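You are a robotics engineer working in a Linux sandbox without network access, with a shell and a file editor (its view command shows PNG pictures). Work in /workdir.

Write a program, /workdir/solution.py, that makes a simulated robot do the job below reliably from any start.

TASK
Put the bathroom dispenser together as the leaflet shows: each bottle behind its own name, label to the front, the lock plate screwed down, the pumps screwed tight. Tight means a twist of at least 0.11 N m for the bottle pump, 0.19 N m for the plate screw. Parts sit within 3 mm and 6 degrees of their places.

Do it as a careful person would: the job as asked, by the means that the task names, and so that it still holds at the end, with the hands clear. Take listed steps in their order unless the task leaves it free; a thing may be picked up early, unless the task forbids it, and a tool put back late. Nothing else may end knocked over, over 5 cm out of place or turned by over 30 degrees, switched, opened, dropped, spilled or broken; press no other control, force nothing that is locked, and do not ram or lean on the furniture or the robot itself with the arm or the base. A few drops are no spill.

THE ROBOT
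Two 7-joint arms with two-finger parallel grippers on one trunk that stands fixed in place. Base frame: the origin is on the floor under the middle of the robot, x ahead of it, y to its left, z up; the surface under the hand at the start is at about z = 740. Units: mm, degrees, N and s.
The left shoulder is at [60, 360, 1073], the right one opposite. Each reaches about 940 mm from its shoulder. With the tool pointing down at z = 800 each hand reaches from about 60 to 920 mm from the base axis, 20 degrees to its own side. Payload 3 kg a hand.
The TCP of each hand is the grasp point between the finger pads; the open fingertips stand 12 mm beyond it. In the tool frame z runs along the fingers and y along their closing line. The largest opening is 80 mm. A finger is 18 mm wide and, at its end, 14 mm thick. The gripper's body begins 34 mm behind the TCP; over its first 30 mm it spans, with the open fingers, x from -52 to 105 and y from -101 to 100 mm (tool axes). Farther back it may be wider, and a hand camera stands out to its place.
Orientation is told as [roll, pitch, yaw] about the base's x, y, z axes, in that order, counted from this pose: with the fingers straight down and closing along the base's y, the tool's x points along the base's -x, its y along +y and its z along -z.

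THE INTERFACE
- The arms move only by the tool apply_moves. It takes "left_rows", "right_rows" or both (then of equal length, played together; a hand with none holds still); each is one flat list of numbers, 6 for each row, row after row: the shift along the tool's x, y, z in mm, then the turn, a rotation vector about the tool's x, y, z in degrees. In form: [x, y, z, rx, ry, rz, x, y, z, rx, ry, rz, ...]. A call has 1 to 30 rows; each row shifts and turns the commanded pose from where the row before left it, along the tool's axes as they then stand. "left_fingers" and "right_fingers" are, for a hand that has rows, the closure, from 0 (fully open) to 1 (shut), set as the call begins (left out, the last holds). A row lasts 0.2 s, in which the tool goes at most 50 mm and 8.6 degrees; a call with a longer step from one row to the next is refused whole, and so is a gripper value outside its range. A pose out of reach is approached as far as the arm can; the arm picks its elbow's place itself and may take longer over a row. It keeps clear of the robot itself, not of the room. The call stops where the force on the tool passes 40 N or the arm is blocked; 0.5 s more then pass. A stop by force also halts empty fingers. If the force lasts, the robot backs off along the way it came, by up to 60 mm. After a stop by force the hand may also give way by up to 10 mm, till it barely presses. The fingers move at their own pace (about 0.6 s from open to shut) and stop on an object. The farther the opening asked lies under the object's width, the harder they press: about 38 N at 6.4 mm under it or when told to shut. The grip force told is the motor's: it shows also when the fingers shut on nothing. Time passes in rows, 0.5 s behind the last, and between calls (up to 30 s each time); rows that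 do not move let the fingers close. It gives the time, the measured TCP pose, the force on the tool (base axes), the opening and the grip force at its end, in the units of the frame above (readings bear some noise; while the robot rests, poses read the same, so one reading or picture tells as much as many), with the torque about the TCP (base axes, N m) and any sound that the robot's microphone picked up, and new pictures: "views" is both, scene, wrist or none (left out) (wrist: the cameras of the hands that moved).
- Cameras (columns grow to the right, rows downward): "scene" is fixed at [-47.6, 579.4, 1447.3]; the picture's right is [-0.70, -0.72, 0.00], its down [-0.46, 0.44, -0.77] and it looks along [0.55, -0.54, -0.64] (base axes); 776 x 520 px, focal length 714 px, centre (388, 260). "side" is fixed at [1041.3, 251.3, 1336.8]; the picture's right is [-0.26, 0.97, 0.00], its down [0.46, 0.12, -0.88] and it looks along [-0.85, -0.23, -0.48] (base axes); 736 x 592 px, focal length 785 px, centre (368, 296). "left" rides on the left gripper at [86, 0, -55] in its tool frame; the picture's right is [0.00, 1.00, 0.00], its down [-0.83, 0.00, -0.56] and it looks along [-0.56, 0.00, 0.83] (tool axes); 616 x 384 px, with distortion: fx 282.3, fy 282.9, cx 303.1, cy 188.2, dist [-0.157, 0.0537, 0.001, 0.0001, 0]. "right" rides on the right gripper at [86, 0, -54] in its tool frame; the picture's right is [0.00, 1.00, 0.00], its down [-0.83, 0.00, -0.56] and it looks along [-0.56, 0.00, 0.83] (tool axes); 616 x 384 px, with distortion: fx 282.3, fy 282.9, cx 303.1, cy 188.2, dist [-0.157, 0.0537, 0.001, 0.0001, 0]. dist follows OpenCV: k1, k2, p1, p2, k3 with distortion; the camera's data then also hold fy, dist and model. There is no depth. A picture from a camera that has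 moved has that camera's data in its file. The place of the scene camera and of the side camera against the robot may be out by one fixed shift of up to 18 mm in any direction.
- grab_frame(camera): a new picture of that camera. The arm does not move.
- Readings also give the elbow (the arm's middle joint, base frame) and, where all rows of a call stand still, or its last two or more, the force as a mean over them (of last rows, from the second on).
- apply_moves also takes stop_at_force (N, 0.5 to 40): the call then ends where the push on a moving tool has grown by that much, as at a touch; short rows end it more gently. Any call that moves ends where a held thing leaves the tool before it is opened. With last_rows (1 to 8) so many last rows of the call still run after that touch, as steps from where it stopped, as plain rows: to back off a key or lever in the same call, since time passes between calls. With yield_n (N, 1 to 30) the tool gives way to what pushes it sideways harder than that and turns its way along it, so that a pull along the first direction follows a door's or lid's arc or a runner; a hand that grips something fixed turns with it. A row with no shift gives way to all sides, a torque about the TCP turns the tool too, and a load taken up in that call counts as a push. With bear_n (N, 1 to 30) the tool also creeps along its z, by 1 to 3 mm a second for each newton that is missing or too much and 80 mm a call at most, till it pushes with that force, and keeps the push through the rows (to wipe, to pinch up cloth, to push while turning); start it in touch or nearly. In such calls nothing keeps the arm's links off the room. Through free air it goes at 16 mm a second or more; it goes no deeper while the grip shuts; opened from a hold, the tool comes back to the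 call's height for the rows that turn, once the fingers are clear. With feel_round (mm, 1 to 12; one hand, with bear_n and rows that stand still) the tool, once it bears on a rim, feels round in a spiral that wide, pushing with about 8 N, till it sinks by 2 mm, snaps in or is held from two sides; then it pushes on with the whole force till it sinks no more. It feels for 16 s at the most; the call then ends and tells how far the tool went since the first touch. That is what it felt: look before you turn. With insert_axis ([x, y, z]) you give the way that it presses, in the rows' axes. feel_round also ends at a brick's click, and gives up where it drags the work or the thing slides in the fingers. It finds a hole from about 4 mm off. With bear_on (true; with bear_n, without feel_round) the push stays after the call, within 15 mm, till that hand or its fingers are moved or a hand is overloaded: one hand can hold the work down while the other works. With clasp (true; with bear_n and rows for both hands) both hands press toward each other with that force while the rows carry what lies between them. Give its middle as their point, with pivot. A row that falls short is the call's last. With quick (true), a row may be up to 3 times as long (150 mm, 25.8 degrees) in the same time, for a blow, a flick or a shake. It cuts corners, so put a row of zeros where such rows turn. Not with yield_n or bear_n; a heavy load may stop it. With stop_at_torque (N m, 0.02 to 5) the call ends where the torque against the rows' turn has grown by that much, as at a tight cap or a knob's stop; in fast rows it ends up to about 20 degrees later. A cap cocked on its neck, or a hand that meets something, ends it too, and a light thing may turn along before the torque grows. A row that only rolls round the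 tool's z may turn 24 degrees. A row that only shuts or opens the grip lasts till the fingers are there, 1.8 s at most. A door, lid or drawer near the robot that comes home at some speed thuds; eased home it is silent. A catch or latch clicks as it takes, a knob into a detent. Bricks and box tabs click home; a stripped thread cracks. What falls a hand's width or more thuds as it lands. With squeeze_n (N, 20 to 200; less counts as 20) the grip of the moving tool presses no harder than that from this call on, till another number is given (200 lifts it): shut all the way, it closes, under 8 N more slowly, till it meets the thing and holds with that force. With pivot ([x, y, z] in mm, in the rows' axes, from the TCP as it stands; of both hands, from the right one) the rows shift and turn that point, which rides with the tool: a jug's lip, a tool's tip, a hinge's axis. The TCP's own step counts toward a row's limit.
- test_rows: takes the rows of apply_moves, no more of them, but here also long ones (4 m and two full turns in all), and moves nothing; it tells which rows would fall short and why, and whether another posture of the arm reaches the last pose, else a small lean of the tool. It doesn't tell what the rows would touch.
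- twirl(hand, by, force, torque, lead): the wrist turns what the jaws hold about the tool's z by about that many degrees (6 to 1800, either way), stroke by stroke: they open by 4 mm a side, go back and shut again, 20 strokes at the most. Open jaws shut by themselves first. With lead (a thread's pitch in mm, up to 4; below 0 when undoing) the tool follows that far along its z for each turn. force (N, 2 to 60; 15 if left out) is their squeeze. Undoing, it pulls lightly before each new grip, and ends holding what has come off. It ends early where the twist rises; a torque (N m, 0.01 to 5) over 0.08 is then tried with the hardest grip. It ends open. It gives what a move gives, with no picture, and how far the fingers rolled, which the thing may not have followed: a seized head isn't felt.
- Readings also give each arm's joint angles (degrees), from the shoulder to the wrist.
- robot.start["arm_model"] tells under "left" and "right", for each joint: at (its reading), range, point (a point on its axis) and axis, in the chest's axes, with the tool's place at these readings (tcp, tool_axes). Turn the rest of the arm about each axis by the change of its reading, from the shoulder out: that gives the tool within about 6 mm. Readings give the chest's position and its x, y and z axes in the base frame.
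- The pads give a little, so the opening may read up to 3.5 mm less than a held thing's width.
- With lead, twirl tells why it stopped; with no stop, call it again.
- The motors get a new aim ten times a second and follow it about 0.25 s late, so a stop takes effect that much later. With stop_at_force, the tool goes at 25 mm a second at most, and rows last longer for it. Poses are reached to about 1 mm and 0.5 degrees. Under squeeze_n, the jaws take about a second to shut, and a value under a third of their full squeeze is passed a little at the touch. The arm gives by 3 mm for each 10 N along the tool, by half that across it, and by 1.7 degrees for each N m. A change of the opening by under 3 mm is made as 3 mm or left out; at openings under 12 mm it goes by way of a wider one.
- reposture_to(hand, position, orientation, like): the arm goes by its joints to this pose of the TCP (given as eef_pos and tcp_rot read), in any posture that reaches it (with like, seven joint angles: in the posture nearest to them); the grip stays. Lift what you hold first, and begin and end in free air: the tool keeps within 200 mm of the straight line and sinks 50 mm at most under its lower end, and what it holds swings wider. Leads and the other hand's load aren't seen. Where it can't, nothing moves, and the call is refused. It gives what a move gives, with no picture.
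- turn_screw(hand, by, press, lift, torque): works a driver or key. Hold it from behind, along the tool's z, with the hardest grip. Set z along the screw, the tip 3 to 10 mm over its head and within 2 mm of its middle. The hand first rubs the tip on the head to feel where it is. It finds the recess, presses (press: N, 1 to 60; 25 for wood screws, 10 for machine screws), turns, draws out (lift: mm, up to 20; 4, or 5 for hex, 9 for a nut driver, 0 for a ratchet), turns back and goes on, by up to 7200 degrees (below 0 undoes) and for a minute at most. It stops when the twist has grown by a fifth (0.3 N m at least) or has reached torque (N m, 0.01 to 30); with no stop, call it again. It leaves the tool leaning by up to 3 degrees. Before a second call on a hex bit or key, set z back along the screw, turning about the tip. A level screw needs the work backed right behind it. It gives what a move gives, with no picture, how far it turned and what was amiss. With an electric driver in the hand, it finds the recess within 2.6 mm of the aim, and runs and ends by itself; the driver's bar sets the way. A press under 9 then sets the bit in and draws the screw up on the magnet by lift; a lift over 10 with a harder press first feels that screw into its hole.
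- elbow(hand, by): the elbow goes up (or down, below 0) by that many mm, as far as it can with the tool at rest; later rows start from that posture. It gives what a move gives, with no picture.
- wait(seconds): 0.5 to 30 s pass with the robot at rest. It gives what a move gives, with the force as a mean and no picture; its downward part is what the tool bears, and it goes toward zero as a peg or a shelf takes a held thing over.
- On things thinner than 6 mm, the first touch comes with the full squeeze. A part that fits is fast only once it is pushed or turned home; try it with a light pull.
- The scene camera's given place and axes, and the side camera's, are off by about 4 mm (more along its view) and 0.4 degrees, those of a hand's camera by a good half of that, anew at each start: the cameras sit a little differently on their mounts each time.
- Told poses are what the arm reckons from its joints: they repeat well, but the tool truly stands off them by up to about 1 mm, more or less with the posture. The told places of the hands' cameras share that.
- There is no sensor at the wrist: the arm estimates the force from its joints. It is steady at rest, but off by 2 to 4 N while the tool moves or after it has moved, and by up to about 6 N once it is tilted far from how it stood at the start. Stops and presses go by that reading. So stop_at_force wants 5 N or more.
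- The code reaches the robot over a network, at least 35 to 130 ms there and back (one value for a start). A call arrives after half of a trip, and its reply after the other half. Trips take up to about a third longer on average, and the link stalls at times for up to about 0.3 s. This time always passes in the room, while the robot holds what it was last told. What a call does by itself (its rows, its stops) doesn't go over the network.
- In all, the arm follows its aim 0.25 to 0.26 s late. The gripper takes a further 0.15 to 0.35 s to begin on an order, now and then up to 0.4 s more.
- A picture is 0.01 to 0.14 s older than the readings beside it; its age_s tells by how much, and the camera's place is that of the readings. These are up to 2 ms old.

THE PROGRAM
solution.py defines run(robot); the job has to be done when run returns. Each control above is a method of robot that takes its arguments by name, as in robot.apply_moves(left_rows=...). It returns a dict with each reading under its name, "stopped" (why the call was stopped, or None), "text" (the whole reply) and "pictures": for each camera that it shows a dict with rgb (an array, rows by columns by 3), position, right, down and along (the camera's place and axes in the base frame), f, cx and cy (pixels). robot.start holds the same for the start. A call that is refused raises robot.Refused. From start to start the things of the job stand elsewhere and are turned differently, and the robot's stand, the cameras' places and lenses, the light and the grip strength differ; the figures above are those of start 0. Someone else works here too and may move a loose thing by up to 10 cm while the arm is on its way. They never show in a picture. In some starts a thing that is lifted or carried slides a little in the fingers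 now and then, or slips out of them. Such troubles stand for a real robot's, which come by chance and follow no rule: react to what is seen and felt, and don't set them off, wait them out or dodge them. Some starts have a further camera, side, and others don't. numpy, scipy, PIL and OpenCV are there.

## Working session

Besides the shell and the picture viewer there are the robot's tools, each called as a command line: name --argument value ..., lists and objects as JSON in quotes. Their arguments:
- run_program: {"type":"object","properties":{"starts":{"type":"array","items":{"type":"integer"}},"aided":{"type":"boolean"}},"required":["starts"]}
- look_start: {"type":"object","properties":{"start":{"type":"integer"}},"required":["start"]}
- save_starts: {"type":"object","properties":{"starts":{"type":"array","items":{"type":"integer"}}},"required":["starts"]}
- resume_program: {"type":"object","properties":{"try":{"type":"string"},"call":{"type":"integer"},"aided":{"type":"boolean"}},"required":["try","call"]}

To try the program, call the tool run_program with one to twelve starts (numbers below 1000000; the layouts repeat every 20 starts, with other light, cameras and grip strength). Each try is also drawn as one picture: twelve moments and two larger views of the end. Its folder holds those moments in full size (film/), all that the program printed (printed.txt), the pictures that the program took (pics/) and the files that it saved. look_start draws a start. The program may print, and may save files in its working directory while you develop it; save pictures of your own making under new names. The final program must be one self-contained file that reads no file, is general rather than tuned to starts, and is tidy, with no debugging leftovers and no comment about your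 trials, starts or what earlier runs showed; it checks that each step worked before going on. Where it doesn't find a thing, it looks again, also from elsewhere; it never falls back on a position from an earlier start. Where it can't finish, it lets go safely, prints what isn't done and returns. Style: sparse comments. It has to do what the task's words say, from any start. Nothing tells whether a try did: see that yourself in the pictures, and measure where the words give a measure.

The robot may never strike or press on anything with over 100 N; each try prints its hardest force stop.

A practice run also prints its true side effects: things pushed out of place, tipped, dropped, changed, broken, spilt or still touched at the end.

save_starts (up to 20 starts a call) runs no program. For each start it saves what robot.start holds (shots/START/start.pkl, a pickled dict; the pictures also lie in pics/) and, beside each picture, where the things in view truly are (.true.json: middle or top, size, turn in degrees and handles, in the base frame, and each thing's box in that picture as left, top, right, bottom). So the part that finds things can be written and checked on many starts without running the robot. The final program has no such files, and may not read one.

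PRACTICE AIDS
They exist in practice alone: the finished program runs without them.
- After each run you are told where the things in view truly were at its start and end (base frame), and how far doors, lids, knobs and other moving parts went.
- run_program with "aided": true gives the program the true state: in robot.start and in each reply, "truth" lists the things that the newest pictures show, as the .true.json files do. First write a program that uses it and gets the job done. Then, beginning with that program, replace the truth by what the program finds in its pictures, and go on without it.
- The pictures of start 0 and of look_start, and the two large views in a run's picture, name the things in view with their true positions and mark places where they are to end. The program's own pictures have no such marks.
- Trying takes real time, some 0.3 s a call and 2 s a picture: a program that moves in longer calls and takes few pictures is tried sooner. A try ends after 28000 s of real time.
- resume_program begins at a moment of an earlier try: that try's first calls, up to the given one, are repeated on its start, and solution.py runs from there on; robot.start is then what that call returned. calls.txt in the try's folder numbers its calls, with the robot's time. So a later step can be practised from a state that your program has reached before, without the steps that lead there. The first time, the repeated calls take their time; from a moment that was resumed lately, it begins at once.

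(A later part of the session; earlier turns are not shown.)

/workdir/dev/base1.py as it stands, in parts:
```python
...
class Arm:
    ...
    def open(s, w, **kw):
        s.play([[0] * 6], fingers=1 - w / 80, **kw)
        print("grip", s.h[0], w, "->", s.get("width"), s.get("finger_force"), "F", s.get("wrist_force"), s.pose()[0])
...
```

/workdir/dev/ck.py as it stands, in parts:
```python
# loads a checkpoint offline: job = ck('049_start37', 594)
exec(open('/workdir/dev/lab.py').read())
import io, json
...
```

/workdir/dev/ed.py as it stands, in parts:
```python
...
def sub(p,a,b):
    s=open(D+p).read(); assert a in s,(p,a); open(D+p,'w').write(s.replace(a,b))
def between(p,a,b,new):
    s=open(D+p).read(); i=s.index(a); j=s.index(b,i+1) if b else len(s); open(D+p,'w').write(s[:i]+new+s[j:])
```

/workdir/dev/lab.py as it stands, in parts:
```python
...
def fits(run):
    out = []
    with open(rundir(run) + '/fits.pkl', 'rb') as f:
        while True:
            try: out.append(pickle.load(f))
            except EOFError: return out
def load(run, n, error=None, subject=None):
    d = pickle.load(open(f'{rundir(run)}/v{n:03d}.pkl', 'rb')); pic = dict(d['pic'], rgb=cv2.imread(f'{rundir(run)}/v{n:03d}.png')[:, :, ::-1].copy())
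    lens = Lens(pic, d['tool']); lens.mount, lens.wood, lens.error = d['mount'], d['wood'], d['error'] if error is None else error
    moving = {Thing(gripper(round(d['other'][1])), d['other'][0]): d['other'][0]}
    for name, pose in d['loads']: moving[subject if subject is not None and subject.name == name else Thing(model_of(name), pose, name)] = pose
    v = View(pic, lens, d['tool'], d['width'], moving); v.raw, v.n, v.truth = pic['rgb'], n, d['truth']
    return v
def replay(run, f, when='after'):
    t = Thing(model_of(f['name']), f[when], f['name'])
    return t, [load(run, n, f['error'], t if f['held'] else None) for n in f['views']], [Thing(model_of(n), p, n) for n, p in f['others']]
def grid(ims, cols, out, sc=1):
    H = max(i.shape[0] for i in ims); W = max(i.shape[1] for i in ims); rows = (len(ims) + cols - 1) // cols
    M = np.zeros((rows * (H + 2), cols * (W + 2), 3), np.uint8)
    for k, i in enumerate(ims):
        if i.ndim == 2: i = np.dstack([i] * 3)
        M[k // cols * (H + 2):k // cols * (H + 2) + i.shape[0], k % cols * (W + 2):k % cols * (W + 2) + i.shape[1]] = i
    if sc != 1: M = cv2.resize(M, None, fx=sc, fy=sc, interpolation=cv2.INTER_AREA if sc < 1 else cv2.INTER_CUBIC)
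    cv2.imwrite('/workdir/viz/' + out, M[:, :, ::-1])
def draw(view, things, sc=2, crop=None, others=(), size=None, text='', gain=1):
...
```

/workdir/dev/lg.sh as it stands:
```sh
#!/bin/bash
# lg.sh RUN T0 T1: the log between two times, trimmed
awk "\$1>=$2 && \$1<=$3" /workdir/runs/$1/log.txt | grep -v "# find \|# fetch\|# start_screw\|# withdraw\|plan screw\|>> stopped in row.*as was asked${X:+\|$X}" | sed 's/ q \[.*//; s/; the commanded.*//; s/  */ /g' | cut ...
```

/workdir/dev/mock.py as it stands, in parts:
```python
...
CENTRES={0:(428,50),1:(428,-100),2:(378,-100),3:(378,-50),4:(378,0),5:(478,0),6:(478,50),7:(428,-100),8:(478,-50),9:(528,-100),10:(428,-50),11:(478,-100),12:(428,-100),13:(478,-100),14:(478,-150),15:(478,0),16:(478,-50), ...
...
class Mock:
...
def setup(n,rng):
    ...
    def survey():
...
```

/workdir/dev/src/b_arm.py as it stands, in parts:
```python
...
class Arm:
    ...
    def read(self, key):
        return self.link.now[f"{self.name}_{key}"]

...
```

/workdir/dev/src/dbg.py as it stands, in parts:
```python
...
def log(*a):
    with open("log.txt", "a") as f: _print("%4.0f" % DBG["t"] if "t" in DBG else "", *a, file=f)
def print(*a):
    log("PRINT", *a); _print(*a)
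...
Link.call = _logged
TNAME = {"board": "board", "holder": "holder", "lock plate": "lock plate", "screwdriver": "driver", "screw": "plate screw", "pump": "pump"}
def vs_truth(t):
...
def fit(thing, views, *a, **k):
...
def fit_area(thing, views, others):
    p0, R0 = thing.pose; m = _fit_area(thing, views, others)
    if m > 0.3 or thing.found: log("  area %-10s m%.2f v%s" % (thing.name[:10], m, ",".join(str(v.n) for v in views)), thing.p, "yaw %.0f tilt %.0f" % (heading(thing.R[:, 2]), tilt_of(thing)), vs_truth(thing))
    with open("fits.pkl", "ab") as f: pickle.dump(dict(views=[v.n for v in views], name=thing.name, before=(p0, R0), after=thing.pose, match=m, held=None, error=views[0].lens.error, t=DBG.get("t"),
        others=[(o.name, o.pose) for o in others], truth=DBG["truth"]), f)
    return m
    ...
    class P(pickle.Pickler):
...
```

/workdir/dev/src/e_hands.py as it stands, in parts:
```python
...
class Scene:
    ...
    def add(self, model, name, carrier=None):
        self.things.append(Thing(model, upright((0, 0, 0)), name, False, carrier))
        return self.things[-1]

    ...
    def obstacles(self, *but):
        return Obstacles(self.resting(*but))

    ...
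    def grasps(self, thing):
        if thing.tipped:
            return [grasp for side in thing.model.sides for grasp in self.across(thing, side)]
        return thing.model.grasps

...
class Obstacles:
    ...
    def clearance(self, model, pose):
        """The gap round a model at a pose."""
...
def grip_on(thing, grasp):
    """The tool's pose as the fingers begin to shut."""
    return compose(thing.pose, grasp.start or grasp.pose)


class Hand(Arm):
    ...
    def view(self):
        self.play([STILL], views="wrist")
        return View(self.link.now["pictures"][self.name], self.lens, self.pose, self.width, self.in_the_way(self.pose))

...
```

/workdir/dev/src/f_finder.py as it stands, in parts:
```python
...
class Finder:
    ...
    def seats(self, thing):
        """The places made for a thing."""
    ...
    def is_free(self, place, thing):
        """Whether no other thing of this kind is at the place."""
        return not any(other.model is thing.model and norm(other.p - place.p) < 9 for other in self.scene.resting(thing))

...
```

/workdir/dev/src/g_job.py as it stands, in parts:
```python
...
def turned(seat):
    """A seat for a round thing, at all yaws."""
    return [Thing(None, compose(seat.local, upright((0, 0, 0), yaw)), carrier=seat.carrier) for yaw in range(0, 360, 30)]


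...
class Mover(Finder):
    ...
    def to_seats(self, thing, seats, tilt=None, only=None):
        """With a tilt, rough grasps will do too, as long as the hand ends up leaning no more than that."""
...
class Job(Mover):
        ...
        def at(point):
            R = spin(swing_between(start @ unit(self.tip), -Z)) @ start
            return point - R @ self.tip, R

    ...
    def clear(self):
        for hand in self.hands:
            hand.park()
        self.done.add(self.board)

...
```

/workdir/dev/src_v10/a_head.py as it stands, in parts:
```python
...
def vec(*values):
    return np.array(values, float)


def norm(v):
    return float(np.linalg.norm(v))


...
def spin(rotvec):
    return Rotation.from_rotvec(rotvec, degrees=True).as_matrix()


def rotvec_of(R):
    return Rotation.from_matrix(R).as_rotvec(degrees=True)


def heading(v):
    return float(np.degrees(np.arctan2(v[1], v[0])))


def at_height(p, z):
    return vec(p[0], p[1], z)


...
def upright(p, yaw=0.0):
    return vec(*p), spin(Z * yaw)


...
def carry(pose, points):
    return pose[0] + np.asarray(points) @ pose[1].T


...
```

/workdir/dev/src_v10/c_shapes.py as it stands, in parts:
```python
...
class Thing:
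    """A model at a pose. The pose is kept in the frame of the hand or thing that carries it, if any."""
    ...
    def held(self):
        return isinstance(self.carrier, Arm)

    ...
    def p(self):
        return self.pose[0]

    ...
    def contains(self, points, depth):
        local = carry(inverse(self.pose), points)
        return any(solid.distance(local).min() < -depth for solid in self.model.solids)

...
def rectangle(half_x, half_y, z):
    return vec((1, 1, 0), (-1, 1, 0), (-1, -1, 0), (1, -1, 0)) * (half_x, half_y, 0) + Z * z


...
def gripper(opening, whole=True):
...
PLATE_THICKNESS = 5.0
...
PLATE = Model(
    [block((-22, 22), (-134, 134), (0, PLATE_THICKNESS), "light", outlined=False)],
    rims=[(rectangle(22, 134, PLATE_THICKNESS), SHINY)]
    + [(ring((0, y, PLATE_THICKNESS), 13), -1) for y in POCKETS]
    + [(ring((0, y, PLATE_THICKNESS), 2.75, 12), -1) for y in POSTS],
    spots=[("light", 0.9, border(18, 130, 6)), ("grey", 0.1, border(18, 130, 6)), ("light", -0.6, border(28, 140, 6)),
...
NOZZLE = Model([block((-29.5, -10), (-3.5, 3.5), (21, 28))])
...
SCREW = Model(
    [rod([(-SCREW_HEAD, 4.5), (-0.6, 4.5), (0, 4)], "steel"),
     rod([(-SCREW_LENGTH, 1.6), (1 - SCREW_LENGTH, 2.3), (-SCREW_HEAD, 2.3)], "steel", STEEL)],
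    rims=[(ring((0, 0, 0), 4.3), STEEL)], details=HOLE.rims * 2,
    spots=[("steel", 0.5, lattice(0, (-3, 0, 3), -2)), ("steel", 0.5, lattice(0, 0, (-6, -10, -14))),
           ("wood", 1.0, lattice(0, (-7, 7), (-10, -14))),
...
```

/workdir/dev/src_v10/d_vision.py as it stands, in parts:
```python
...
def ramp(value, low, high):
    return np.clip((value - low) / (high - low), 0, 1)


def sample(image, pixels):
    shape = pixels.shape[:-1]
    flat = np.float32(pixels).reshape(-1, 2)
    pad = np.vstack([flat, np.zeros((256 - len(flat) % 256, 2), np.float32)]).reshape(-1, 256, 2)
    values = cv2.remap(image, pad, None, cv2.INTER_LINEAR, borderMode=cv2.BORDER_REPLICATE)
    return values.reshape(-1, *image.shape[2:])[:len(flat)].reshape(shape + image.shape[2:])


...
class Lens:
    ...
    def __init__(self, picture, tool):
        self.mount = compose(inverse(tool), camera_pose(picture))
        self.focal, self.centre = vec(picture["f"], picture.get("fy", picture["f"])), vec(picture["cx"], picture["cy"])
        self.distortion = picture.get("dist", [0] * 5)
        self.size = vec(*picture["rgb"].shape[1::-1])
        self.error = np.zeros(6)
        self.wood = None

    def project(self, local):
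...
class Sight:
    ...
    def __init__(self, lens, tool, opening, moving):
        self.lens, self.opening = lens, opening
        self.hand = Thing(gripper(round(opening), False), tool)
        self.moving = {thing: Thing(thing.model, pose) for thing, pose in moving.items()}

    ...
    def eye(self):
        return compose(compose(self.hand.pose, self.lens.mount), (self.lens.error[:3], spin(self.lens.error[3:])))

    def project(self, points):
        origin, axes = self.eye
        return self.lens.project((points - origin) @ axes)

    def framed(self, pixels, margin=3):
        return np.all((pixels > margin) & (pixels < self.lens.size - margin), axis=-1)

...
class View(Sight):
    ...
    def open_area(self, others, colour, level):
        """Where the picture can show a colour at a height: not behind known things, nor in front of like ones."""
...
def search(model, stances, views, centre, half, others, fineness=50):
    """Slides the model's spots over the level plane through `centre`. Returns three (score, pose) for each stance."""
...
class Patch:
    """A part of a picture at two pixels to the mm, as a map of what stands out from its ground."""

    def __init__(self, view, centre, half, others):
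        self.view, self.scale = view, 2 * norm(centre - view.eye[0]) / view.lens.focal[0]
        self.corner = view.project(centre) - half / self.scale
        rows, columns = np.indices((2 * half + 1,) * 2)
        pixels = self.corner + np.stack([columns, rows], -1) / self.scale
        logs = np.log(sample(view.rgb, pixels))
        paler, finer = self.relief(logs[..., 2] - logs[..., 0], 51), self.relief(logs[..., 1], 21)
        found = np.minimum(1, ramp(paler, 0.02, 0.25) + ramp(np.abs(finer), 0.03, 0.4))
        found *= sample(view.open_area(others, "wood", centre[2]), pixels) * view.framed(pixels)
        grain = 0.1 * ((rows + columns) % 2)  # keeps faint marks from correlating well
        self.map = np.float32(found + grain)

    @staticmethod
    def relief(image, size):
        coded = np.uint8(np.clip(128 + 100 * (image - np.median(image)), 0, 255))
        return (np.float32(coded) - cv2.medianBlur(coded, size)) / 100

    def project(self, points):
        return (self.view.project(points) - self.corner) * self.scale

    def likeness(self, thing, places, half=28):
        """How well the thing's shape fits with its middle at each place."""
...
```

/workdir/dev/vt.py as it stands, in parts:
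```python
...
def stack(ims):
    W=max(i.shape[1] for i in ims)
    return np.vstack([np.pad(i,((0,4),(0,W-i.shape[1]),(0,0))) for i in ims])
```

```bash
cd /workdir; grep "=====\|PRINT" runs/049_start70/log.txt | tail -19 | cut -c1-100; T=$(grep "put in the right screw call" runs/049_start70/log.txt | head -1 | awk '{print $1}'); X="settle\| view \|holder\|is_caught" W=150 dev/lg.sh 049_start70 $T $((T+110)) | grep -v "m0\.[0-3]" | head -32
```

```text
 279 ===== lay the lock plate call 159
 318 ===== put in the right screw call 188
 390 ===== put in the right screw call 231
 412 PRINT Could not put in the right screw: the screw was not gripped well.
 428 ===== put in the right screw call 257
 452 PRINT Could not put in the right screw: the screw was not gripped well.
 469 ===== put in the right screw call 283
 488 PRINT Could not put in the right screw: the screw was not gripped well.
 504 ===== put in the right screw call 308
 526 PRINT Could not put in the right screw: the screw was not gripped well.
 541 ===== put in the right screw call 336
 560 PRINT Could not put in the right screw: the screw is not where it was.
 577 ===== put in the right screw call 356
 650 PRINT Could not put in the right screw: the screw was not found.
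 670 ===== put in the right screw call 400
 743 PRINT Could not put in the right screw: the screw does not come to rest in its place.
 765 ===== put in the right screw call 452
 812 PRINT Could not put in the right screw: the screw does not come to rest in its place.
 812 PRINT Not done: put in the right screw 15
 318 fit lock plate m1.00 v53 [512.9 -50.9 872.6] yaw 0.2 tilt 0.0 d [ 0.2 -0.1 0. ] 0.2 | err -0.1 0.1 0.1 tyaw 0 tilt 0
 318 ===== put in the right screw call 188
 329 area screw m0.92 v54 [360.7 50.2 755.8] yaw 12 tilt 78 | err -0.9 -1.4 1.2 tyaw -128 tilt 78
 329 # pick screw call 192
 335 area screw m0.93 v55 [360.7 50.7 755.8] yaw 12 tilt 78 | err -0.9 -0.9 1.2 tyaw -128 tilt 78
 338 area screw m0.56 v56 [357.7 49.3 755.8] yaw -13 tilt 78 | err -3.9 1.1 1.2 tyaw -128 tilt 78
 338 area screw m0.56 v56 [357.7 49.3 755.8] yaw -13 tilt 78 | err -3.9 1.1 1.2 tyaw -128 tilt 78
 343 sink -> False l [359.6 49.3 765.2] [-0.1, 12.1, 167.0] F [1.3, -0.2, -0.2] Tz -0.04 w 20.0
 345 close_on -> None l [359.6 49.3 765.3] [0.0, 12.1, 167.0] F [1.3, -0.3, -0.3] Tz -0.03 w 8.3
 346 # hover call 204
 357 fit lock plate m0.81 v57 [515.3 -52.3 872.6] yaw 0.3 tilt 0.0 d [ 2.4 -1.3 0. ] 0.0 | err 2.3 -1.3 0.1 tyaw 0 tilt 0
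 360 fit lock plate m0.84 v58 [516. -50.4 872.6] yaw 0.4 tilt 0.0 d [0.7 1.8 0. ] 0.1 | err 3.0 0.6 0.1 tyaw 0 tilt 0
 367 sink -> True l [515.6 72.7 894.6] [-163.1, 90.0, -72.5] F [-3.8, -1.6, 2.9] Tz 0.34 w 8.1
 367 lower -> -2.8 l [515.6 72.7 894.6] [-163.1, 90.0, -72.5] F [-3.8, -1.6, 2.9] Tz 0.34 w 8.1
 371 fit screw hole m0.92 v59 [515.3 72.2 877.6] yaw 0.0 tilt 0.0 d [0.2 0.7 0. ] 0.0 | err 4.3 3.2 -13.9 tyaw -179 tilt 17
 371 fit screw's he m0.92 v59 [515.8 69.6 899. ] yaw 0.0 tilt 0.0 d [ 0.8 -1.8 0. ] 0.0 
 375 fit screw hole m0.80 v60 [515.2 72.2 877.6] yaw 0.0 tilt 0.0 d [-0.1 -0. 0. ] 0.0 | err 5.2 1.2 -12.9 tyaw -180 tilt 17
 375 fit screw's he m1.00 v60 [515.3 71.8 898.3] yaw 0.0 tilt 0.0 d [-0. -0.2 0. ] 0.0 
 377 sink -> True l [514.8 83.1 894.5] [-151.5, 90.0, -61.4] F [-4.5, 0.2, 3.0] Tz 0.48 w 8.1
 377 lower -> 7.2 l [514.8 83.1 894.5] [-151.5, 90.0, -61.4] F [-4.5, 0.2, 3.0] Tz 0.48 w 8.1
 385 >> the left tool went since the first touch: [0.9, 4.4, -5.4]
 385 >> stopped in row 2 (left hand): it sank and bears again, or is held from two sides
 386 sink -> True l [515.5 87.5 888.7] [-161.7, 89.7, -71.6] F [-3.3, -2.8, 3.0] Tz 0.29 w 7.8
 386 lower -> 1.5 l [515.5 87.5 888.7] [-161.7, 89.7, -71.6] F [-3.3, -2.8, 3.0] Tz 0.29 w 7.8
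 390 ===== put in the right screw call 231
 394 fit screw m0.76 v61 [512.9 74.6 887.8] yaw -89.9 tilt 0.3 d [-3.5 -2.1 -0. ] 0.0 | err -4.1 0.6 -1.2 tyaw 173 tilt 78
 399 # pick screw call 235
 405 fit screw m0.67 v62 [512.2 73.7 887.8] yaw -89.9 tilt 0.3 d [-0.6 -0.9 -0. ] 0.0 | err -4.7 -0.3 -1.2 tyaw 173 tilt 78
 405 fit screw m0.72 v62 [512.1 74. 887.8] yaw -89.9 tilt 0.3 d [-0.8 -0.6 -0. ] 0.0 | err -4.9 -0.0 -1.2 tyaw 173 tilt 78
 407 fit screw m0.63 v63 [512.2 73.1 887.8] yaw -89.9 tilt 0.3 d [-0. -0.6 -0. ] 0.0 | err -4.8 -0.9 -1.2 tyaw 173 tilt 78
 409 sink -> False r [512.4 73. 895.9] [-0.4, 0.3, 90.0] F [-0.5, 2.0, 1.7] Tz 0.04 w 19.6
 412 PRINT Could not put in the right screw: the screw was not gripped well.
```

```bash
cd /workdir; python3 - <<'EOF'
import glob,re
for d in sorted(glob.glob('runs/0[3-4]*')):
    try: L=open(d+'/log.txt').read().split('\n')
    except: continue
    picks=0; out=[]; held=''
    for l in L:
        m=re.match(r'\s*(\d+) # (grab|pick|hand_over) (\D+) call',l)
        if m: held=m.group(3).strip()+('*' if m.group(2)=='hand_over' else '')
        if 'close_on ->' in l: picks+=1; t0=int(l.split()[0])
        if '>> stopped' in l and 'left the tool' in l and picks: out.append('%s#%d+%ds'%(held[:9],picks,int(l.split()[0])-t0))
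    if picks>=4 and not any('INJECT' in l for l in L): print(d[5:].replace('_start',':'),picks,' '.join(out),end=' | ')
print()
import numpy as np
T=[]
for d in sorted(glob.glob('runs/0[3-4]*')):
    try: L=open(d+'/log.txt').read().split('\n')
    except: continue
    new=False
    for i,l in enumerate(L):
        if '# hover' in l: new=True
        m=re.search(r'fit screw hole.*tilt (\d+)$',l)
        if m and new:
            new=False; v=[x for x in L[max(0,i-3):i] if ' view ' in x]
            T.append((int(m.group(1)), 'L' if v and re.search(r'\[-?\d+\.\d, (8|9|7)\d\.\d',v[-1]) else 'v'))
print([t for t,k in T if k=='L']); print([t for t,k in T if k=='v'])
EOF
```

```text
030:26 7  | 034:41 12  | 034:42 4 shower ge#4+38s | 034:43 12  | 034:45 14 shampoo b#2+1s shampoo b#2+7s | 034:56 14 screw#5+2s screwdriv#8+3s | 035:42 10 screw#3+14s | 036:46 13 shower ge#6+2s screwdriv#10+4s | 038:47 5 lotion bo#1+3s | 038:49 6  | 041:49 7  | 042:47 16 lock plat#3+3s | 042:48 14  | 042:51 14  | 043:44 9 lotion bo#1+5s shampoo b#3+3s lock plat#5+2s shower ge#7+1s shower ge#7+57s shower ge#9+5s shower ge#9+205s | 043:50 17 screwdriv#11+62s | 044:35 14  | 044:37 10 shower ge#4+7s | 044:44 16  | 044:58 14  | 044:60 16 shower ge#4+36s screw#6+1s | 046:37 20 screw#5+2s screwdriv#16+27s | 046:44 6 screw#5+4s | 046:60 16 screwdriv#10+3s | 046:70 8  | 047:37 6 screw#6+56s | 047:44 8 screw#7+15s | 047:60 20 screwdriv#8+18s | 047:70 15  | 049:37 9 screwdriv#9+17s | 049:44 14  | 049:60 16 pump#14+3s | 049:70 6  | 049:71 14  | 049:72 4 shampoo b#2+2s shampoo b#3+73s | 
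[4, 3, 4, 2, 3, 1, 3, 4, 1, 1, 2, 2, 4, 3, 1, 1, 0, 17, 78, 78]
[1, 1, 0, 1, 2, 0, 1, 2, 4, 3, 3, 2, 20, 6, 1, 1, 0, 0, 0, 1, 0, 1, 1, 0, 0, 2, 1, 0, 6, 0, 78, 1, 3, 1, 1, 1, 0, 1, 1, 0, 1, 1, 0, 2, 1, 1, 0, 4, 0, 2, 2, 1, 1, 0, 2, 2]
```

```bash
cd /workdir; cat > /tmp/t.py <<'EOF'
exec(open('/workdir/dev/lab.py').read())
ims=[]
def crop(run,n,c,h=45,sc=3):
    v=load(run,n); u=v.project(np.array(c,float)); k=170/norm(v.eye[0]-c); h=int(h*k)
    im=cv2.getRectSubPix(v.raw,(2*h,2*h),(float(u[0]),float(u[1]))); im=cv2.resize(im,(240,240),interpolation=cv2.INTER_CUBIC); cv2.putText(im,str(n),(4,16),0,0.5,(255,0,0),2); return im
for n in (54,55,56): ims.append(crop('049_start70',n,(354,50,754)))
for n in (59,60): ims.append(crop('049_start70',n,(515,72,890),25))
for n in (61,62,63,66,67): ims.append(crop('049_start70',n,(515,74,880)))
grid(ims,5,'m1.png')
EOF
python3 /tmp/t.py
```

```text
(no output)
```

View /workdir/viz/m1.png

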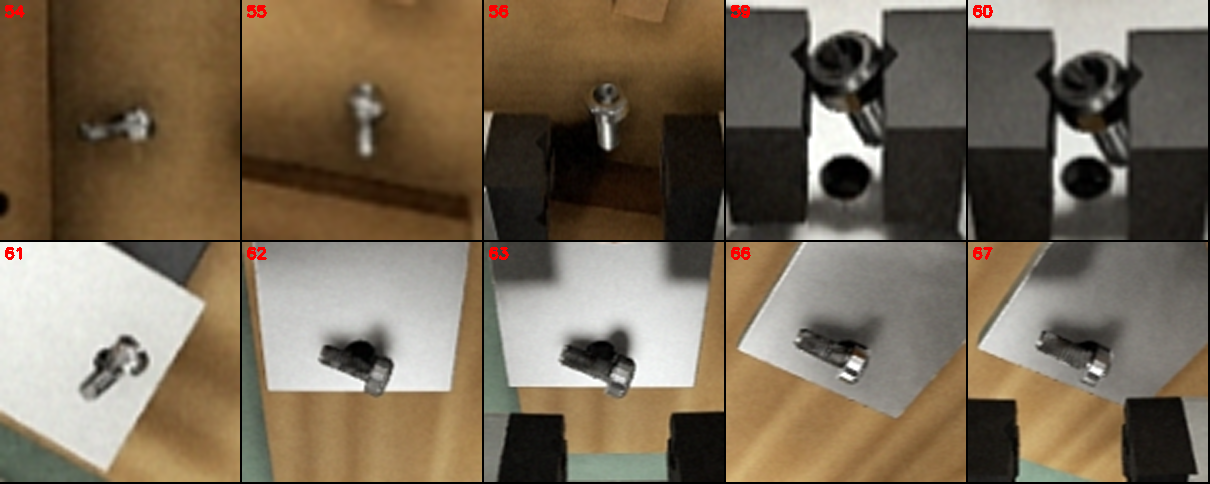

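```bash
cd /workdir; cat > /tmp/t.py <<'EOF'
exec(open('/workdir/dev/lab.py').read())
rows=[]
for run in ('049_start70','049_start71','049_start44','049_start60','049_start37','047_start70','047_start44'):
    seen=set()
    for f in fits(run):
        if f['name']=='screw' and not f['held'] and f['after'][0][2]>878 and tuple(f['views']) not in seen and len(seen)<9 and f['after'][1][2,2]>0.9:
            seen.add(tuple(f['views']))
            t,views,others=replay(run,f)
            T=min([q for q in f['truth'] if 'plate screw' in q['name']] or [dict(centre=[0,0,0],tilt=-1)],key=lambda q:norm(t.middle-q['centre']))
            pl=[o for o in others if o.name=='lock plate'][0]
            g=Thing(SCREW,(at_height(t.p,pl.p[2]+5+5.2),spin(Y*78)),found=False); g.pose=(g.p+(t.p-g.middle)*(1,1,0),g.R)
            m=fit_area(g,views,others)
            print(run[1:3],run[-2:],f['views'],'d%.0f'%norm(views[0].eye[0]-t.p),'edge %.2f'%f['match'],'z%.0f'%t.p[2],'tilt',T['tilt'],'lying %.2f'%m,(g.middle-T['centre'])[:2] if T['tilt']>30 else '',end=' | ')
    print()
EOF
python3 /tmp/t.py
```

```text
49 70 [61] d201 edge 0.76 z888 tilt 78 lying 0.51 [ 0.86 -0.88] | 49 70 [62] d127 edge 0.67 z888 tilt 78 lying 0.41 [ 0.25 -3.28] | 49 70 [63] d114 edge 0.63 z888 tilt 78 lying 0.42 [-0.79 -3.88] | 49 70 [65] d202 edge 0.36 z888 tilt 80 lying 0.55 [0.3  0.77] | 49 70 [66] d125 edge 0.30 z888 tilt 80 lying 0.28 [ 0.61 -2.67] | 49 70 [67] d114 edge 0.50 z888 tilt 80 lying 0.35 [ 0.7  -2.74] | 49 70 [69] d198 edge 0.70 z888 tilt 78 lying 0.44 [-4.38 -0.74] | 49 70 [70] d136 edge 0.51 z888 tilt 78 lying 0.00 [-4.77 -0.22] | 49 70 [71] d122 edge 0.51 z888 tilt 78 lying 0.00 [-1.76 -1.61] | 
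49 71 [63] d119 edge 0.79 z886 tilt 0 lying 0.00  | 49 71 [74] d121 edge 0.77 z886 tilt 0 lying 0.00  | 49 71 [77] d118 edge 0.78 z882 tilt 0 lying 0.00  | 49 71 [85] d262 edge 0.76 z881 tilt 0 lying 0.28  | 49 71 [86] d260 edge 0.91 z881 tilt 0 lying 0.34  | 49 71 [88] d263 edge 0.84 z881 tilt 0 lying 0.13  | 49 71 [89] d261 edge 0.79 z881 tilt 0 lying 0.12  | 
49 44 [59] d114 edge 0.75 z886 tilt 0 lying 0.00  | 49 44 [68] d119 edge 0.75 z886 tilt 0 lying 0.00  | 49 44 [71] d115 edge 0.71 z883 tilt 0 lying 0.07  | 49 44 [79] d256 edge 0.34 z881 tilt 0 lying 0.00  | 49 44 [80] d250 edge 0.48 z881 tilt 0 lying 0.09  | 49 44 [81] d247 edge 0.26 z881 tilt 0 lying 0.05  | 49 44 [82] d247 edge 0.45 z881 tilt 0 lying 0.14  | 49 44 [83] d248 edge 0.47 z881 tilt 0 lying 0.09  | 49 44 [85] d257 edge 0.95 z881 tilt 0 lying 0.30  | 
49 60 [62] d124 edge 0.67 z886 tilt 0 lying 0.31  | 49 60 [73] d115 edge 0.75 z886 tilt 0 lying 0.00  | 49 60 [76] d125 edge 0.60 z883 tilt 0 lying 0.15  | 49 60 [84] d269 edge 0.39 z881 tilt 0 lying 0.03  | 49 60 [85] d262 edge 0.31 z881 tilt 0 lying 0.17  | 49 60 [87] d267 edge 0.78 z881 tilt 0 lying 0.25  | 49 60 [88] d261 edge 0.75 z881 tilt 0 lying 0.24  | 
49 37 [62] d112 edge 0.73 z886 tilt 0 lying 0.00  | 49 37 [71] d115 edge 0.77 z886 tilt 0 lying 0.00  | 49 37 [74] d114 edge 0.72 z882 tilt 0 lying 0.00  | 49 37 [82] d258 edge 0.59 z881 tilt 0 lying 0.01  | 49 37 [83] d252 edge 0.57 z881 tilt 0 lying 0.02  | 
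47 70 [61] d201 edge 1.00 z886 tilt 0 lying 0.28  | 47 70 [62] d128 edge 0.91 z886 tilt 0 lying 0.44  | 47 70 [63] d114 edge 0.96 z886 tilt 0 lying 0.57  | 47 70 [76] d114 edge 0.86 z886 tilt 0 lying 0.16  | 47 70 [86] d123 edge 0.77 z886 tilt 0 lying 0.00  | 47 70 [94] d258 edge 0.83 z881 tilt 0 lying 0.30  | 47 70 [95] d250 edge 0.68 z881 tilt 0 lying 0.27  | 47 70 [97] d257 edge 0.90 z881 tilt 0 lying 0.36  | 47 70 [98] d251 edge 0.89 z881 tilt 0 lying 0.33  | 
47 44 [72] d198 edge 0.76 z885 tilt 0 lying 0.46  | 47 44 [73] d130 edge 0.73 z885 tilt 0 lying 0.21  | 47 44 [74] d114 edge 0.77 z885 tilt 0 lying 0.32  | 47 44 [83, 84, 85] d209 edge 0.35 z886 tilt 0 lying 0.02  | 47 44 [86] d191 edge 0.57 z886 tilt 0 lying 0.05  | 47 44 [87] d129 edge 0.47 z886 tilt 0 lying 0.16  | 47 44 [88] d112 edge 0.57 z886 tilt 0 lying 0.10  | 47 44 [94] d116 edge 0.82 z886 tilt 0 lying 0.26  | 47 44 [96, 97, 98] d193 edge 0.60 z886 tilt 0 lying 0.18  | 
```

```bash
cd /workdir; cat > /tmp/p3.py <<'EOF'
exec(open('/workdir/dev/ed.py').read())
between('d_vision.py','''    def __init__(self, view, centre, half, others):
        self.view, self.scale''','''    @staticmethod
    def relief''','''    def __init__(self, view, centre, half, others):
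        self.view, self.scale = view, 2 * norm(centre - view.eye[0]) / view.lens.focal[0]
        self.corner = view.project(centre) - half / self.scale
        rows, columns = np.indices((2 * half + 1,) * 2)
        pixels = self.corner + np.stack([columns, rows], -1) / self.scale
        logs = np.log(sample(view.rgb, pixels))
        plates = [other for other in others if other.model is PLATE and other.contains([centre - Z * 7], -6)]
        if plates:
            top = np.zeros(rows.shape, np.uint8)
            cv2.fillConvexPoly(top, np.int32(self.project(carry(plates[0].pose, rectangle(21, 133, PLATE_THICKNESS)))), 1)
            bright = cv2.morphologyEx(np.where(top, logs[..., 1], 9), cv2.MORPH_CLOSE, np.ones((25, 25)))
            bright = cv2.morphologyEx(np.where(top, logs[..., 1], -9), cv2.MORPH_CLOSE, np.ones((25, 25)))
            found = top * ramp(bright - logs[..., 1], 0.15, 0.6)
        else:
            paler, finer = self.relief(logs[..., 2] - logs[..., 0], 51), self.relief(logs[..., 1], 21)
            found = np.minimum(1, ramp(paler, 0.02, 0.25) + ramp(np.abs(finer), 0.03, 0.4))
        found *= sample(view.open_area(others, "wood", centre[2]), pixels) * view.framed(pixels)
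        grain = 0.1 * ((rows + columns) % 2)  # keeps faint marks from correlating well
        self.map = np.float32(found + grain)

''')
sub('d_vision.py','''            bright = cv2.morphologyEx(np.where(top, logs[..., 1], 9), cv2.MORPH_CLOSE, np.ones((25, 25)))
''','')
EOF
python3 /tmp/p3.py; cat > /tmp/t2.py <<'EOF'
exec(open('/workdir/dev/lab.py').read())
ims=[]
run='049_start70'
F=[f for f in fits(run) if f['name']=='screw' and f['views'][0]>=61 and any(n=='lock plate' for n,_ in f['others'])]
f=F[0]; t,views,others=replay(run,f)
for n in (61,62,63,65,66,67,69,70,71):
    v=load(run,n); P=Patch(v,vec(515,74,882),56,others); ims.append(np.uint8(np.clip(P.map,0,1)*255))
print([ (f['views']) for f in F if len(f['views'])>1][:20:5])
grid(ims,9,'m1.png')
EOF
python3 /tmp/t2.py;  python3 /tmp/t.py | sed 's/edge [0-9.]* z88[0-9] //g; s/d[0-9]* tilt//g; s/lying//g' | cut -c1-400
```

```text
[[82, 83, 84], [82, 83, 84], [82, 83, 84], [85, 86, 87]]
49 70 [61]  78  0.77 [ 0.86 -0.88] | 49 70 [62]  78  0.77 [ 0.25 -3.28] | 49 70 [63]  78  0.78 [ 0.21 -3.38] | 49 70 [65]  80  0.86 [0.8  0.77] | 49 70 [66]  80  0.75 [-0.89 -3.67] | 49 70 [67]  80  0.75 [-0.3  -3.74] | 49 70 [69]  78  0.91 [-0.88 -1.24] | 49 70 [70]  78  0.72 [-1.27  0.78] | 49 70 [71]  78  0.71 [-0.76  1.39] | 
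49 71 [63]  0  0.76  | 49 71 [74]  0  0.00  | 49 71 [77]  0  0.58  | 49 71 [85]  0  0.49  | 49 71 [86]  0  0.48  | 49 71 [88]  0  0.43  | 49 71 [89]  0  0.40  | 
49 44 [59]  0  0.48  | 49 44 [68]  0  0.00  | 49 44 [71]  0  0.46  | 49 44 [79]  0  0.48  | 49 44 [80]  0  0.62  | 49 44 [81]  0  0.62  | 49 44 [82]  0  0.48  | 49 44 [83]  0  0.53  | 49 44 [85]  0  0.61  | 
49 60 [62]  0  0.36  | 49 60 [73]  0  0.00  | 49 60 [76]  0  0.32  | 49 60 [84]  0  0.30  | 49 60 [85]  0  0.20  | 49 60 [87]  0  0.47  | 49 60 [88]  0  0.60  | 
49 37 [62]  0  0.49  | 49 37 [71]  0  0.00  | 49 37 [74]  0  0.55  | 49 37 [82]  0  0.45  | 49 37 [83]  0  0.51  | 
47 70 [61]  0  0.52  | 47 70 [62]  0  0.90  | 47 70 [63]  0  0.89  | 47 70 [76]  0  0.66  | 47 70 [86]  0  0.00  | 47 70 [94]  0  0.61  | 47 70 [95]  0  0.51  | 47 70 [97]  0  0.55  | 47 70 [98]  0  0.57  | 
47 44 [72]  0  0.50  | 47 44 [73]  0  0.59  | 47 44 [74]  0  0.61  | 47 44 [83, 84, 85]  0  0.00  | 47 44 [86]  0  0.45  | 47 44 [87]  0  0.27  | 47 44 [88]  0  0.43  | 47 44 [94]  0  0.83  | 47 44 [96, 97, 98]  0  0.50  | 
```

View /workdir/viz/m1.png

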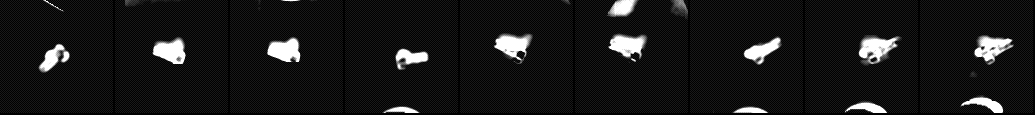

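```bash
cd /workdir; cat > /tmp/t.py <<'EOF'
exec(open('/workdir/dev/lab.py').read())
ims=[]
for d in sorted(glob.glob('/workdir/runs/04[2-9]*')):
    run=d.split('/')[-1]
    try: F=fits(run)
    except Exception: continue
    last=-9
    for f in F:
        if f['name']=="screw's head":
            n=f['views'][0]; D=pickle.load(open(f'{d}/v{n:03d}.pkl','rb'))
            if D['tool'][1][2,2]<-0.3 or n-last<4: continue
            last=n
            R=[p for nm,p in D['loads'] if nm=='screw'][0][1]
            t=Thing(SCREW,(f['after'][0],R),'screw'); v=load(run,n,f['error'],t); v.moving.clear()
            T=min([q for q in f['truth'] if 'plate screw' in q['name']] or [dict(centre=[0,0,0],tilt=-1)],key=lambda q:norm(t.middle-q['centre']))
            res=[]
            for skew in range(-24,25,8):
                g=Thing(SCREW,(t.p,spin(D['tool'][1][:,2]*skew)@R))
                m=fit(g,[v],(),vec(0.5,0.5,0.5,0,2,5),D['tool'][1],(3,2,2))
                res.append((m,(D['tool'][1].T@rotvec_of(g.R@R.T)),g))
            m,rv,g=max(res,key=lambda r:r[0])
            print(run[1:3],run[-2:],n,'head %.2f'%f['match'],'tilt',T['tilt'],'m %.2f'%m,rv[1:].round(),np.array([r[0] for r in res]))
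            u=v.project(t.p); im=draw(v,[g],3); im=im[0] if isinstance(im,tuple) else im
            ims.append(cv2.getRectSubPix(im,(150,190),(float(u[0]*3),float(u[1]*3+35))))
grid(ims,8,'m1.png')
EOF
python3 /tmp/t.py
```

```text
46 37 82 head 0.99 tilt 1 m 0.82 [-1. 17.] [0.78 0.74 0.75 0.75 0.77 0.82 0.81]
46 70 59 head 1.00 tilt 1 m 0.78 [ -1. -13.] [0.73 0.78 0.77 0.78 0.71 0.7  0.74]
46 70 86 head 1.00 tilt 2 m 0.81 [-2. -2.] [0.73 0.8  0.8  0.81 0.76 0.79 0.78]
47 37 70 head 1.00 tilt 2 m 0.79 [-2. -7.] [0.77 0.77 0.79 0.78 0.74 0.75 0.79]
47 44 71 head 0.88 tilt 4 m 0.77 [-0. 23.] [0.75 0.71 0.7  0.71 0.69 0.68 0.77]
47 70 59 head 0.94 tilt 3 m 0.84 [-1. 20.] [0.73 0.71 0.71 0.75 0.71 0.76 0.84]
47 70 83 head 1.00 tilt 1 m 0.82 [-1. 19.] [0.73 0.66 0.78 0.8  0.67 0.74 0.82]
49 37 69 head 1.00 tilt 1 m 0.83 [-1. 21.] [0.75 0.77 0.79 0.77 0.77 0.81 0.83]
49 44 66 head 1.00 tilt 0 m 0.84 [-0. 18.] [0.82 0.8  0.75 0.8  0.77 0.82 0.84]
49 70 59 head 0.92 tilt 17 m 0.86 [  0. -17.] [0.84 0.86 0.76 0.75 0.78 0.77 0.78]
49 70 100 head 1.00 tilt 1 m 0.81 [-1. -2.] [0.8  0.74 0.8  0.81 0.71 0.8  0.8 ]
49 70 106 head 1.00 tilt 1 m 0.86 [-1. 21.] [0.78 0.73 0.76 0.76 0.78 0.82 0.86]
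```

View /workdir/viz/m1.png

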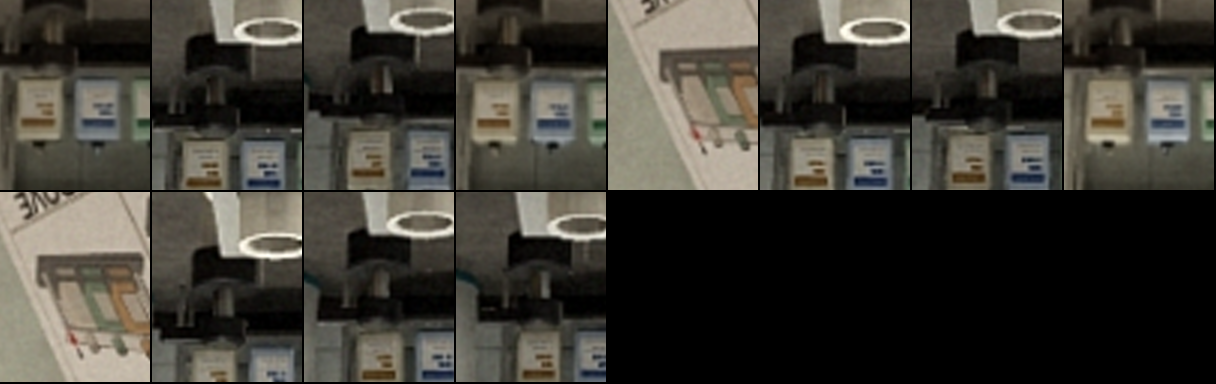

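```bash
cd /workdir; cat > /tmp/t.py <<'EOF'
exec(open('/workdir/dev/lab.py').read())
ims=[]
for d in sorted(glob.glob('/workdir/runs/04[2-9]*')):
    run=d.split('/')[-1]
    try: F=fits(run)
    except Exception: continue
    last=-9
    for f in F:
        if f['name']=="screw's head":
            n=f['views'][0]; D=pickle.load(open(f'{d}/v{n:03d}.pkl','rb'))
            if D['tool'][1][2,2]<-0.3 or n-last<4: continue
            last=n
            R=[p for nm,p in D['loads'] if nm=='screw'][0][1]
            t=Thing(SCREW,(f['after'][0],R),'screw'); v=load(run,n,f['error'],t); v.moving.clear()
            across=np.linspace(-3.4,3.4,18)
            pts=t.p+np.arange(-15,-10.9,0.5)[:,None,None]*R[:,2]+across[:,None]*D['tool'][1][:,1]
            s=sample(v.shade,v.project(pts)).mean(0); dark=ramp(s.max()-s,0.15,0.6)
            print(run[1:3],run[-2:],n,'centroid %.2f'%(dark@across/dark.sum()),'dark %.2f'%dark.mean(),end=' | ')
            u=v.project(t.p); im=cv2.resize(cv2.getRectSubPix(v.raw,(50,70),(float(u[0]),float(u[1]+15))),None,fx=3,fy=3,interpolation=cv2.INTER_CUBIC)
            for q in v.project(pts[[0,0,-1,-1],[0,-1,0,-1]]): cv2.circle(im,tuple(np.int32((q-u+(25,20))*3)),1,(255,0,0),-1)
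            ims.append(im)
grid(ims,6,'m1.png')
EOF
python3 /tmp/t.py
```

```text
46 37 82 centroid -0.02 dark 0.72 | 46 70 59 centroid -0.13 dark 0.74 | 46 70 86 centroid 0.44 dark 0.72 | 47 37 70 centroid 0.05 dark 0.71 | 47 44 71 centroid -0.76 dark 0.71 | 47 70 59 centroid 0.50 dark 0.75 | 47 70 83 centroid 0.42 dark 0.75 | 49 37 69 centroid 0.20 dark 0.68 | 49 44 66 centroid -0.07 dark 0.72 | 49 70 59 centroid 2.12 dark 0.37 | 49 70 100 centroid 0.43 dark 0.76 | 49 70 106 centroid 0.15 dark 0.67 | 
```

View /workdir/viz/m1.png

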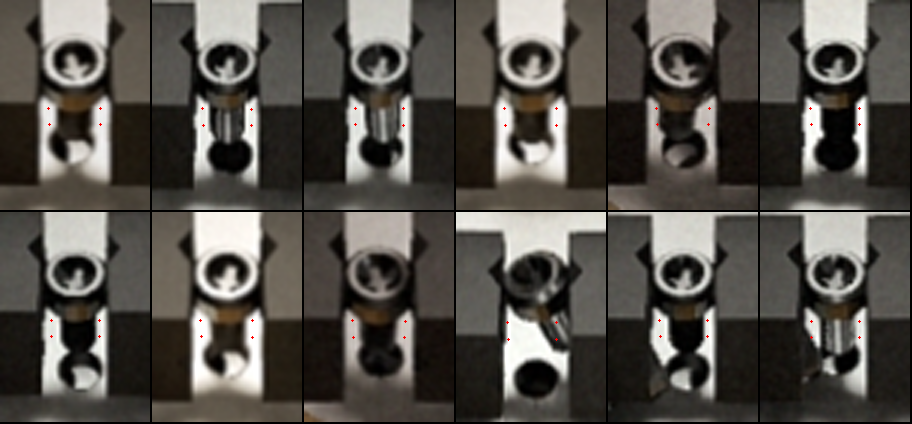

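```bash
cd /workdir; cat > /tmp/t.py <<'EOF'
exec(open('/workdir/dev/mock.py').read().split("if __name__")[0])
for n in (0,1,2,4,6,9,14,17,18):
    m,job=setup(n,np.random.default_rng(n)); job.survey()
    for b in job.bottles: b.carrier=job.holder; b.local=upright((0,job.pocket[b],12))
    job.plate.carrier=job.holder; job.plate.local=upright((0,0,122))
    for s in job.screws: s.found=False
    out=[]
    for k in range(3):
        order=sorted(job.bottles,key=job.pocket.get)
        for i in range(k): job.pumps[i].carrier=order[i]; job.pumps[i].local=upright((0,0,137))
        p=job.pumps[k]; p.carrier=None; p.pose=(job.board.at(0,230,16.5),spin(Y*90))
        ob=job.scene.obstacles(p)
        gs=[g for g in job.scene.grasps(p) if Obstacles([p]).clearance(gripper(g.opening),grip_on(p,g))>1]
        r=''
        for j,seat in enumerate(job.seats(p)):
            if job.is_free(seat,p):
                c=[min(job.to_seats(p,turned(seat),105)(h,g) for g in gs) for h in job.hands]
                r+='%s%d:%s '%('SB'[j//3],j%3,'/'.join('%.0f'%v if np.isfinite(v) else '-' for v in c))
        out.append(r)
    print(n,CENTRES[n],len(gs),' | '.join(out))
EOF
python3 /tmp/t.py
```

```text
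0 (428, 50) 2 S0:0/1 B0:0/0 B1:0/0 B2:0/0  | S0:0/1 S1:0/- B0:0/0 B1:1/1  | S0:0/1 S1:0/- S2:0/- B0:2/1 
1 (428, -100) 2 S0:0/- B0:0/0 B1:0/0 B2:0/1  | S0:0/- S1:0/- B0:0/0 B1:1/2  | S0:0/- S1:0/- S2:0/- B0:1/1 
2 (378, -100) 2 S0:-/- B0:0/0 B1:0/0 B2:4/1  | S0:-/- S1:1/- B0:0/0 B1:1/2  | S0:-/- S1:1/- S2:0/- B0:1/1 
4 (378, 0) 2 S0:1/1 B0:0/0 B1:0/0 B2:0/0  | S0:1/1 S1:1/- B0:0/0 B1:1/1  | S0:1/1 S1:1/- S2:0/- B0:2/1 
6 (478, 50) 2 S0:0/1 B0:0/0 B1:0/0 B2:0/0  | S0:0/1 S1:0/- B0:0/0 B1:1/1  | S0:0/1 S1:0/- S2:0/- B0:2/1 
9 (528, -100) 2 S0:0/2 B0:0/0 B1:0/0 B2:1/1  | S0:0/2 S1:0/- B0:0/0 B1:1/2  | S0:0/2 S1:0/- S2:0/- B0:1/1 
14 (478, -150) 2 S0:0/- B0:0/0 B1:0/1 B2:-/1  | S0:0/- S1:0/- B0:0/0 B1:1/2  | S0:0/- S1:0/- S2:0/- B0:1/2 
17 (578, 0) 2 S0:0/1 B0:0/0 B1:0/0 B2:0/0  | S0:0/1 S1:0/- B0:0/0 B1:1/1  | S0:0/1 S1:0/- S2:0/- B0:2/1 
18 (528, -150) 2 S0:0/2 B0:0/0 B1:0/1 B2:-/1  | S0:0/2 S1:0/- B0:0/0 B1:2/2  | S0:0/2 S1:0/- S2:0/- B0:1/2 
```

```bash
cd /workdir; cat > /tmp/t.py <<'EOF'
exec(open('/workdir/dev/lab.py').read())
ims=[]
for run in ('049_start60','049_start44','049_start71','049_start72','047_start70'):
    best={}
    for f in fits(run):
        if f['name']=='pump' and not f['held'] and abs(f['after'][1][2,2])<0.3 and f['match']>0.6 and len(f['views'])==3: best[(tuple(f['views']),int(f['after'][0][0]/40))]=f
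    for f in list(best.values())[:6]:
        t,views,others=replay(run,f)
        T=min([q for q in f['truth'] if 'pump' in q['name']],key=lambda q:norm(t.middle-q['centre']))
        r0=-heading(t.R.T@-Z); sc=[]
        rolls=np.arange(-120,121,10)
        for r in rolls:
            g=Thing(NOZZLE,(t.p,t.R@spin(Z*(r-r0))))
            sc.append(fit(g,views,others,vec(0,0,0,0,0,3),t.R,(2,2)))
        print(run[-2:],f['views'],'z',T['centre'][2],'r0 %.0f'%r0,'best',rolls[np.argmax(sc)],''.join(str(min(9,int(s*10))) for s in sc))
        if run=='049_start60' and len(ims)<6 and T['centre'][2]>770:
            for v in views: u=v.project(t.p); ims.append(cv2.resize(cv2.getRectSubPix(v.raw,(100,100),(float(u[0]),float(u[1]))),None,fx=2,fy=2,interpolation=cv2.INTER_CUBIC))
grid(ims,6,'m1.png')
EOF
python3 /tmp/t.py
```

```text
60 [5, 6, 7] z 764.0 r0 -115 best -120 7763222323332233212212122
60 [5, 6, 7] z 765.0 r0 -115 best -100 5888754344665431221111123
60 [112, 113, 114] z 764.0 r0 -115 best -110 7743212122324423211121111
60 [139, 140, 141] z 773.0 r0 115 best 10 2111121223223651111223422
60 [145, 146, 147] z 773.0 r0 115 best 10 2222111233233741221111011
60 [167, 168, 169] z 773.0 r0 -115 best 10 2221112212124753222111133
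44 [5, 6, 7] z 764.0 r0 -115 best -110 8843433343333333432234433
44 [125, 126, 127] z 764.0 r0 -115 best -110 7733111112122232220221011
71 [5, 6, 7] z 764.0 r0 -115 best -110 7733222323254333222221112
71 [132, 133, 134] z 764.0 r0 -115 best -120 7744344233422222232222232
72 [5, 6, 7] z 764.0 r0 -115 best -110 8843333333321234322223202
70 [5, 6, 7] z 764.0 r0 -115 best -110 8845433324332332221223112
70 [137, 138, 139] z 765.0 r0 -115 best -100 2787421122123334211121111
```

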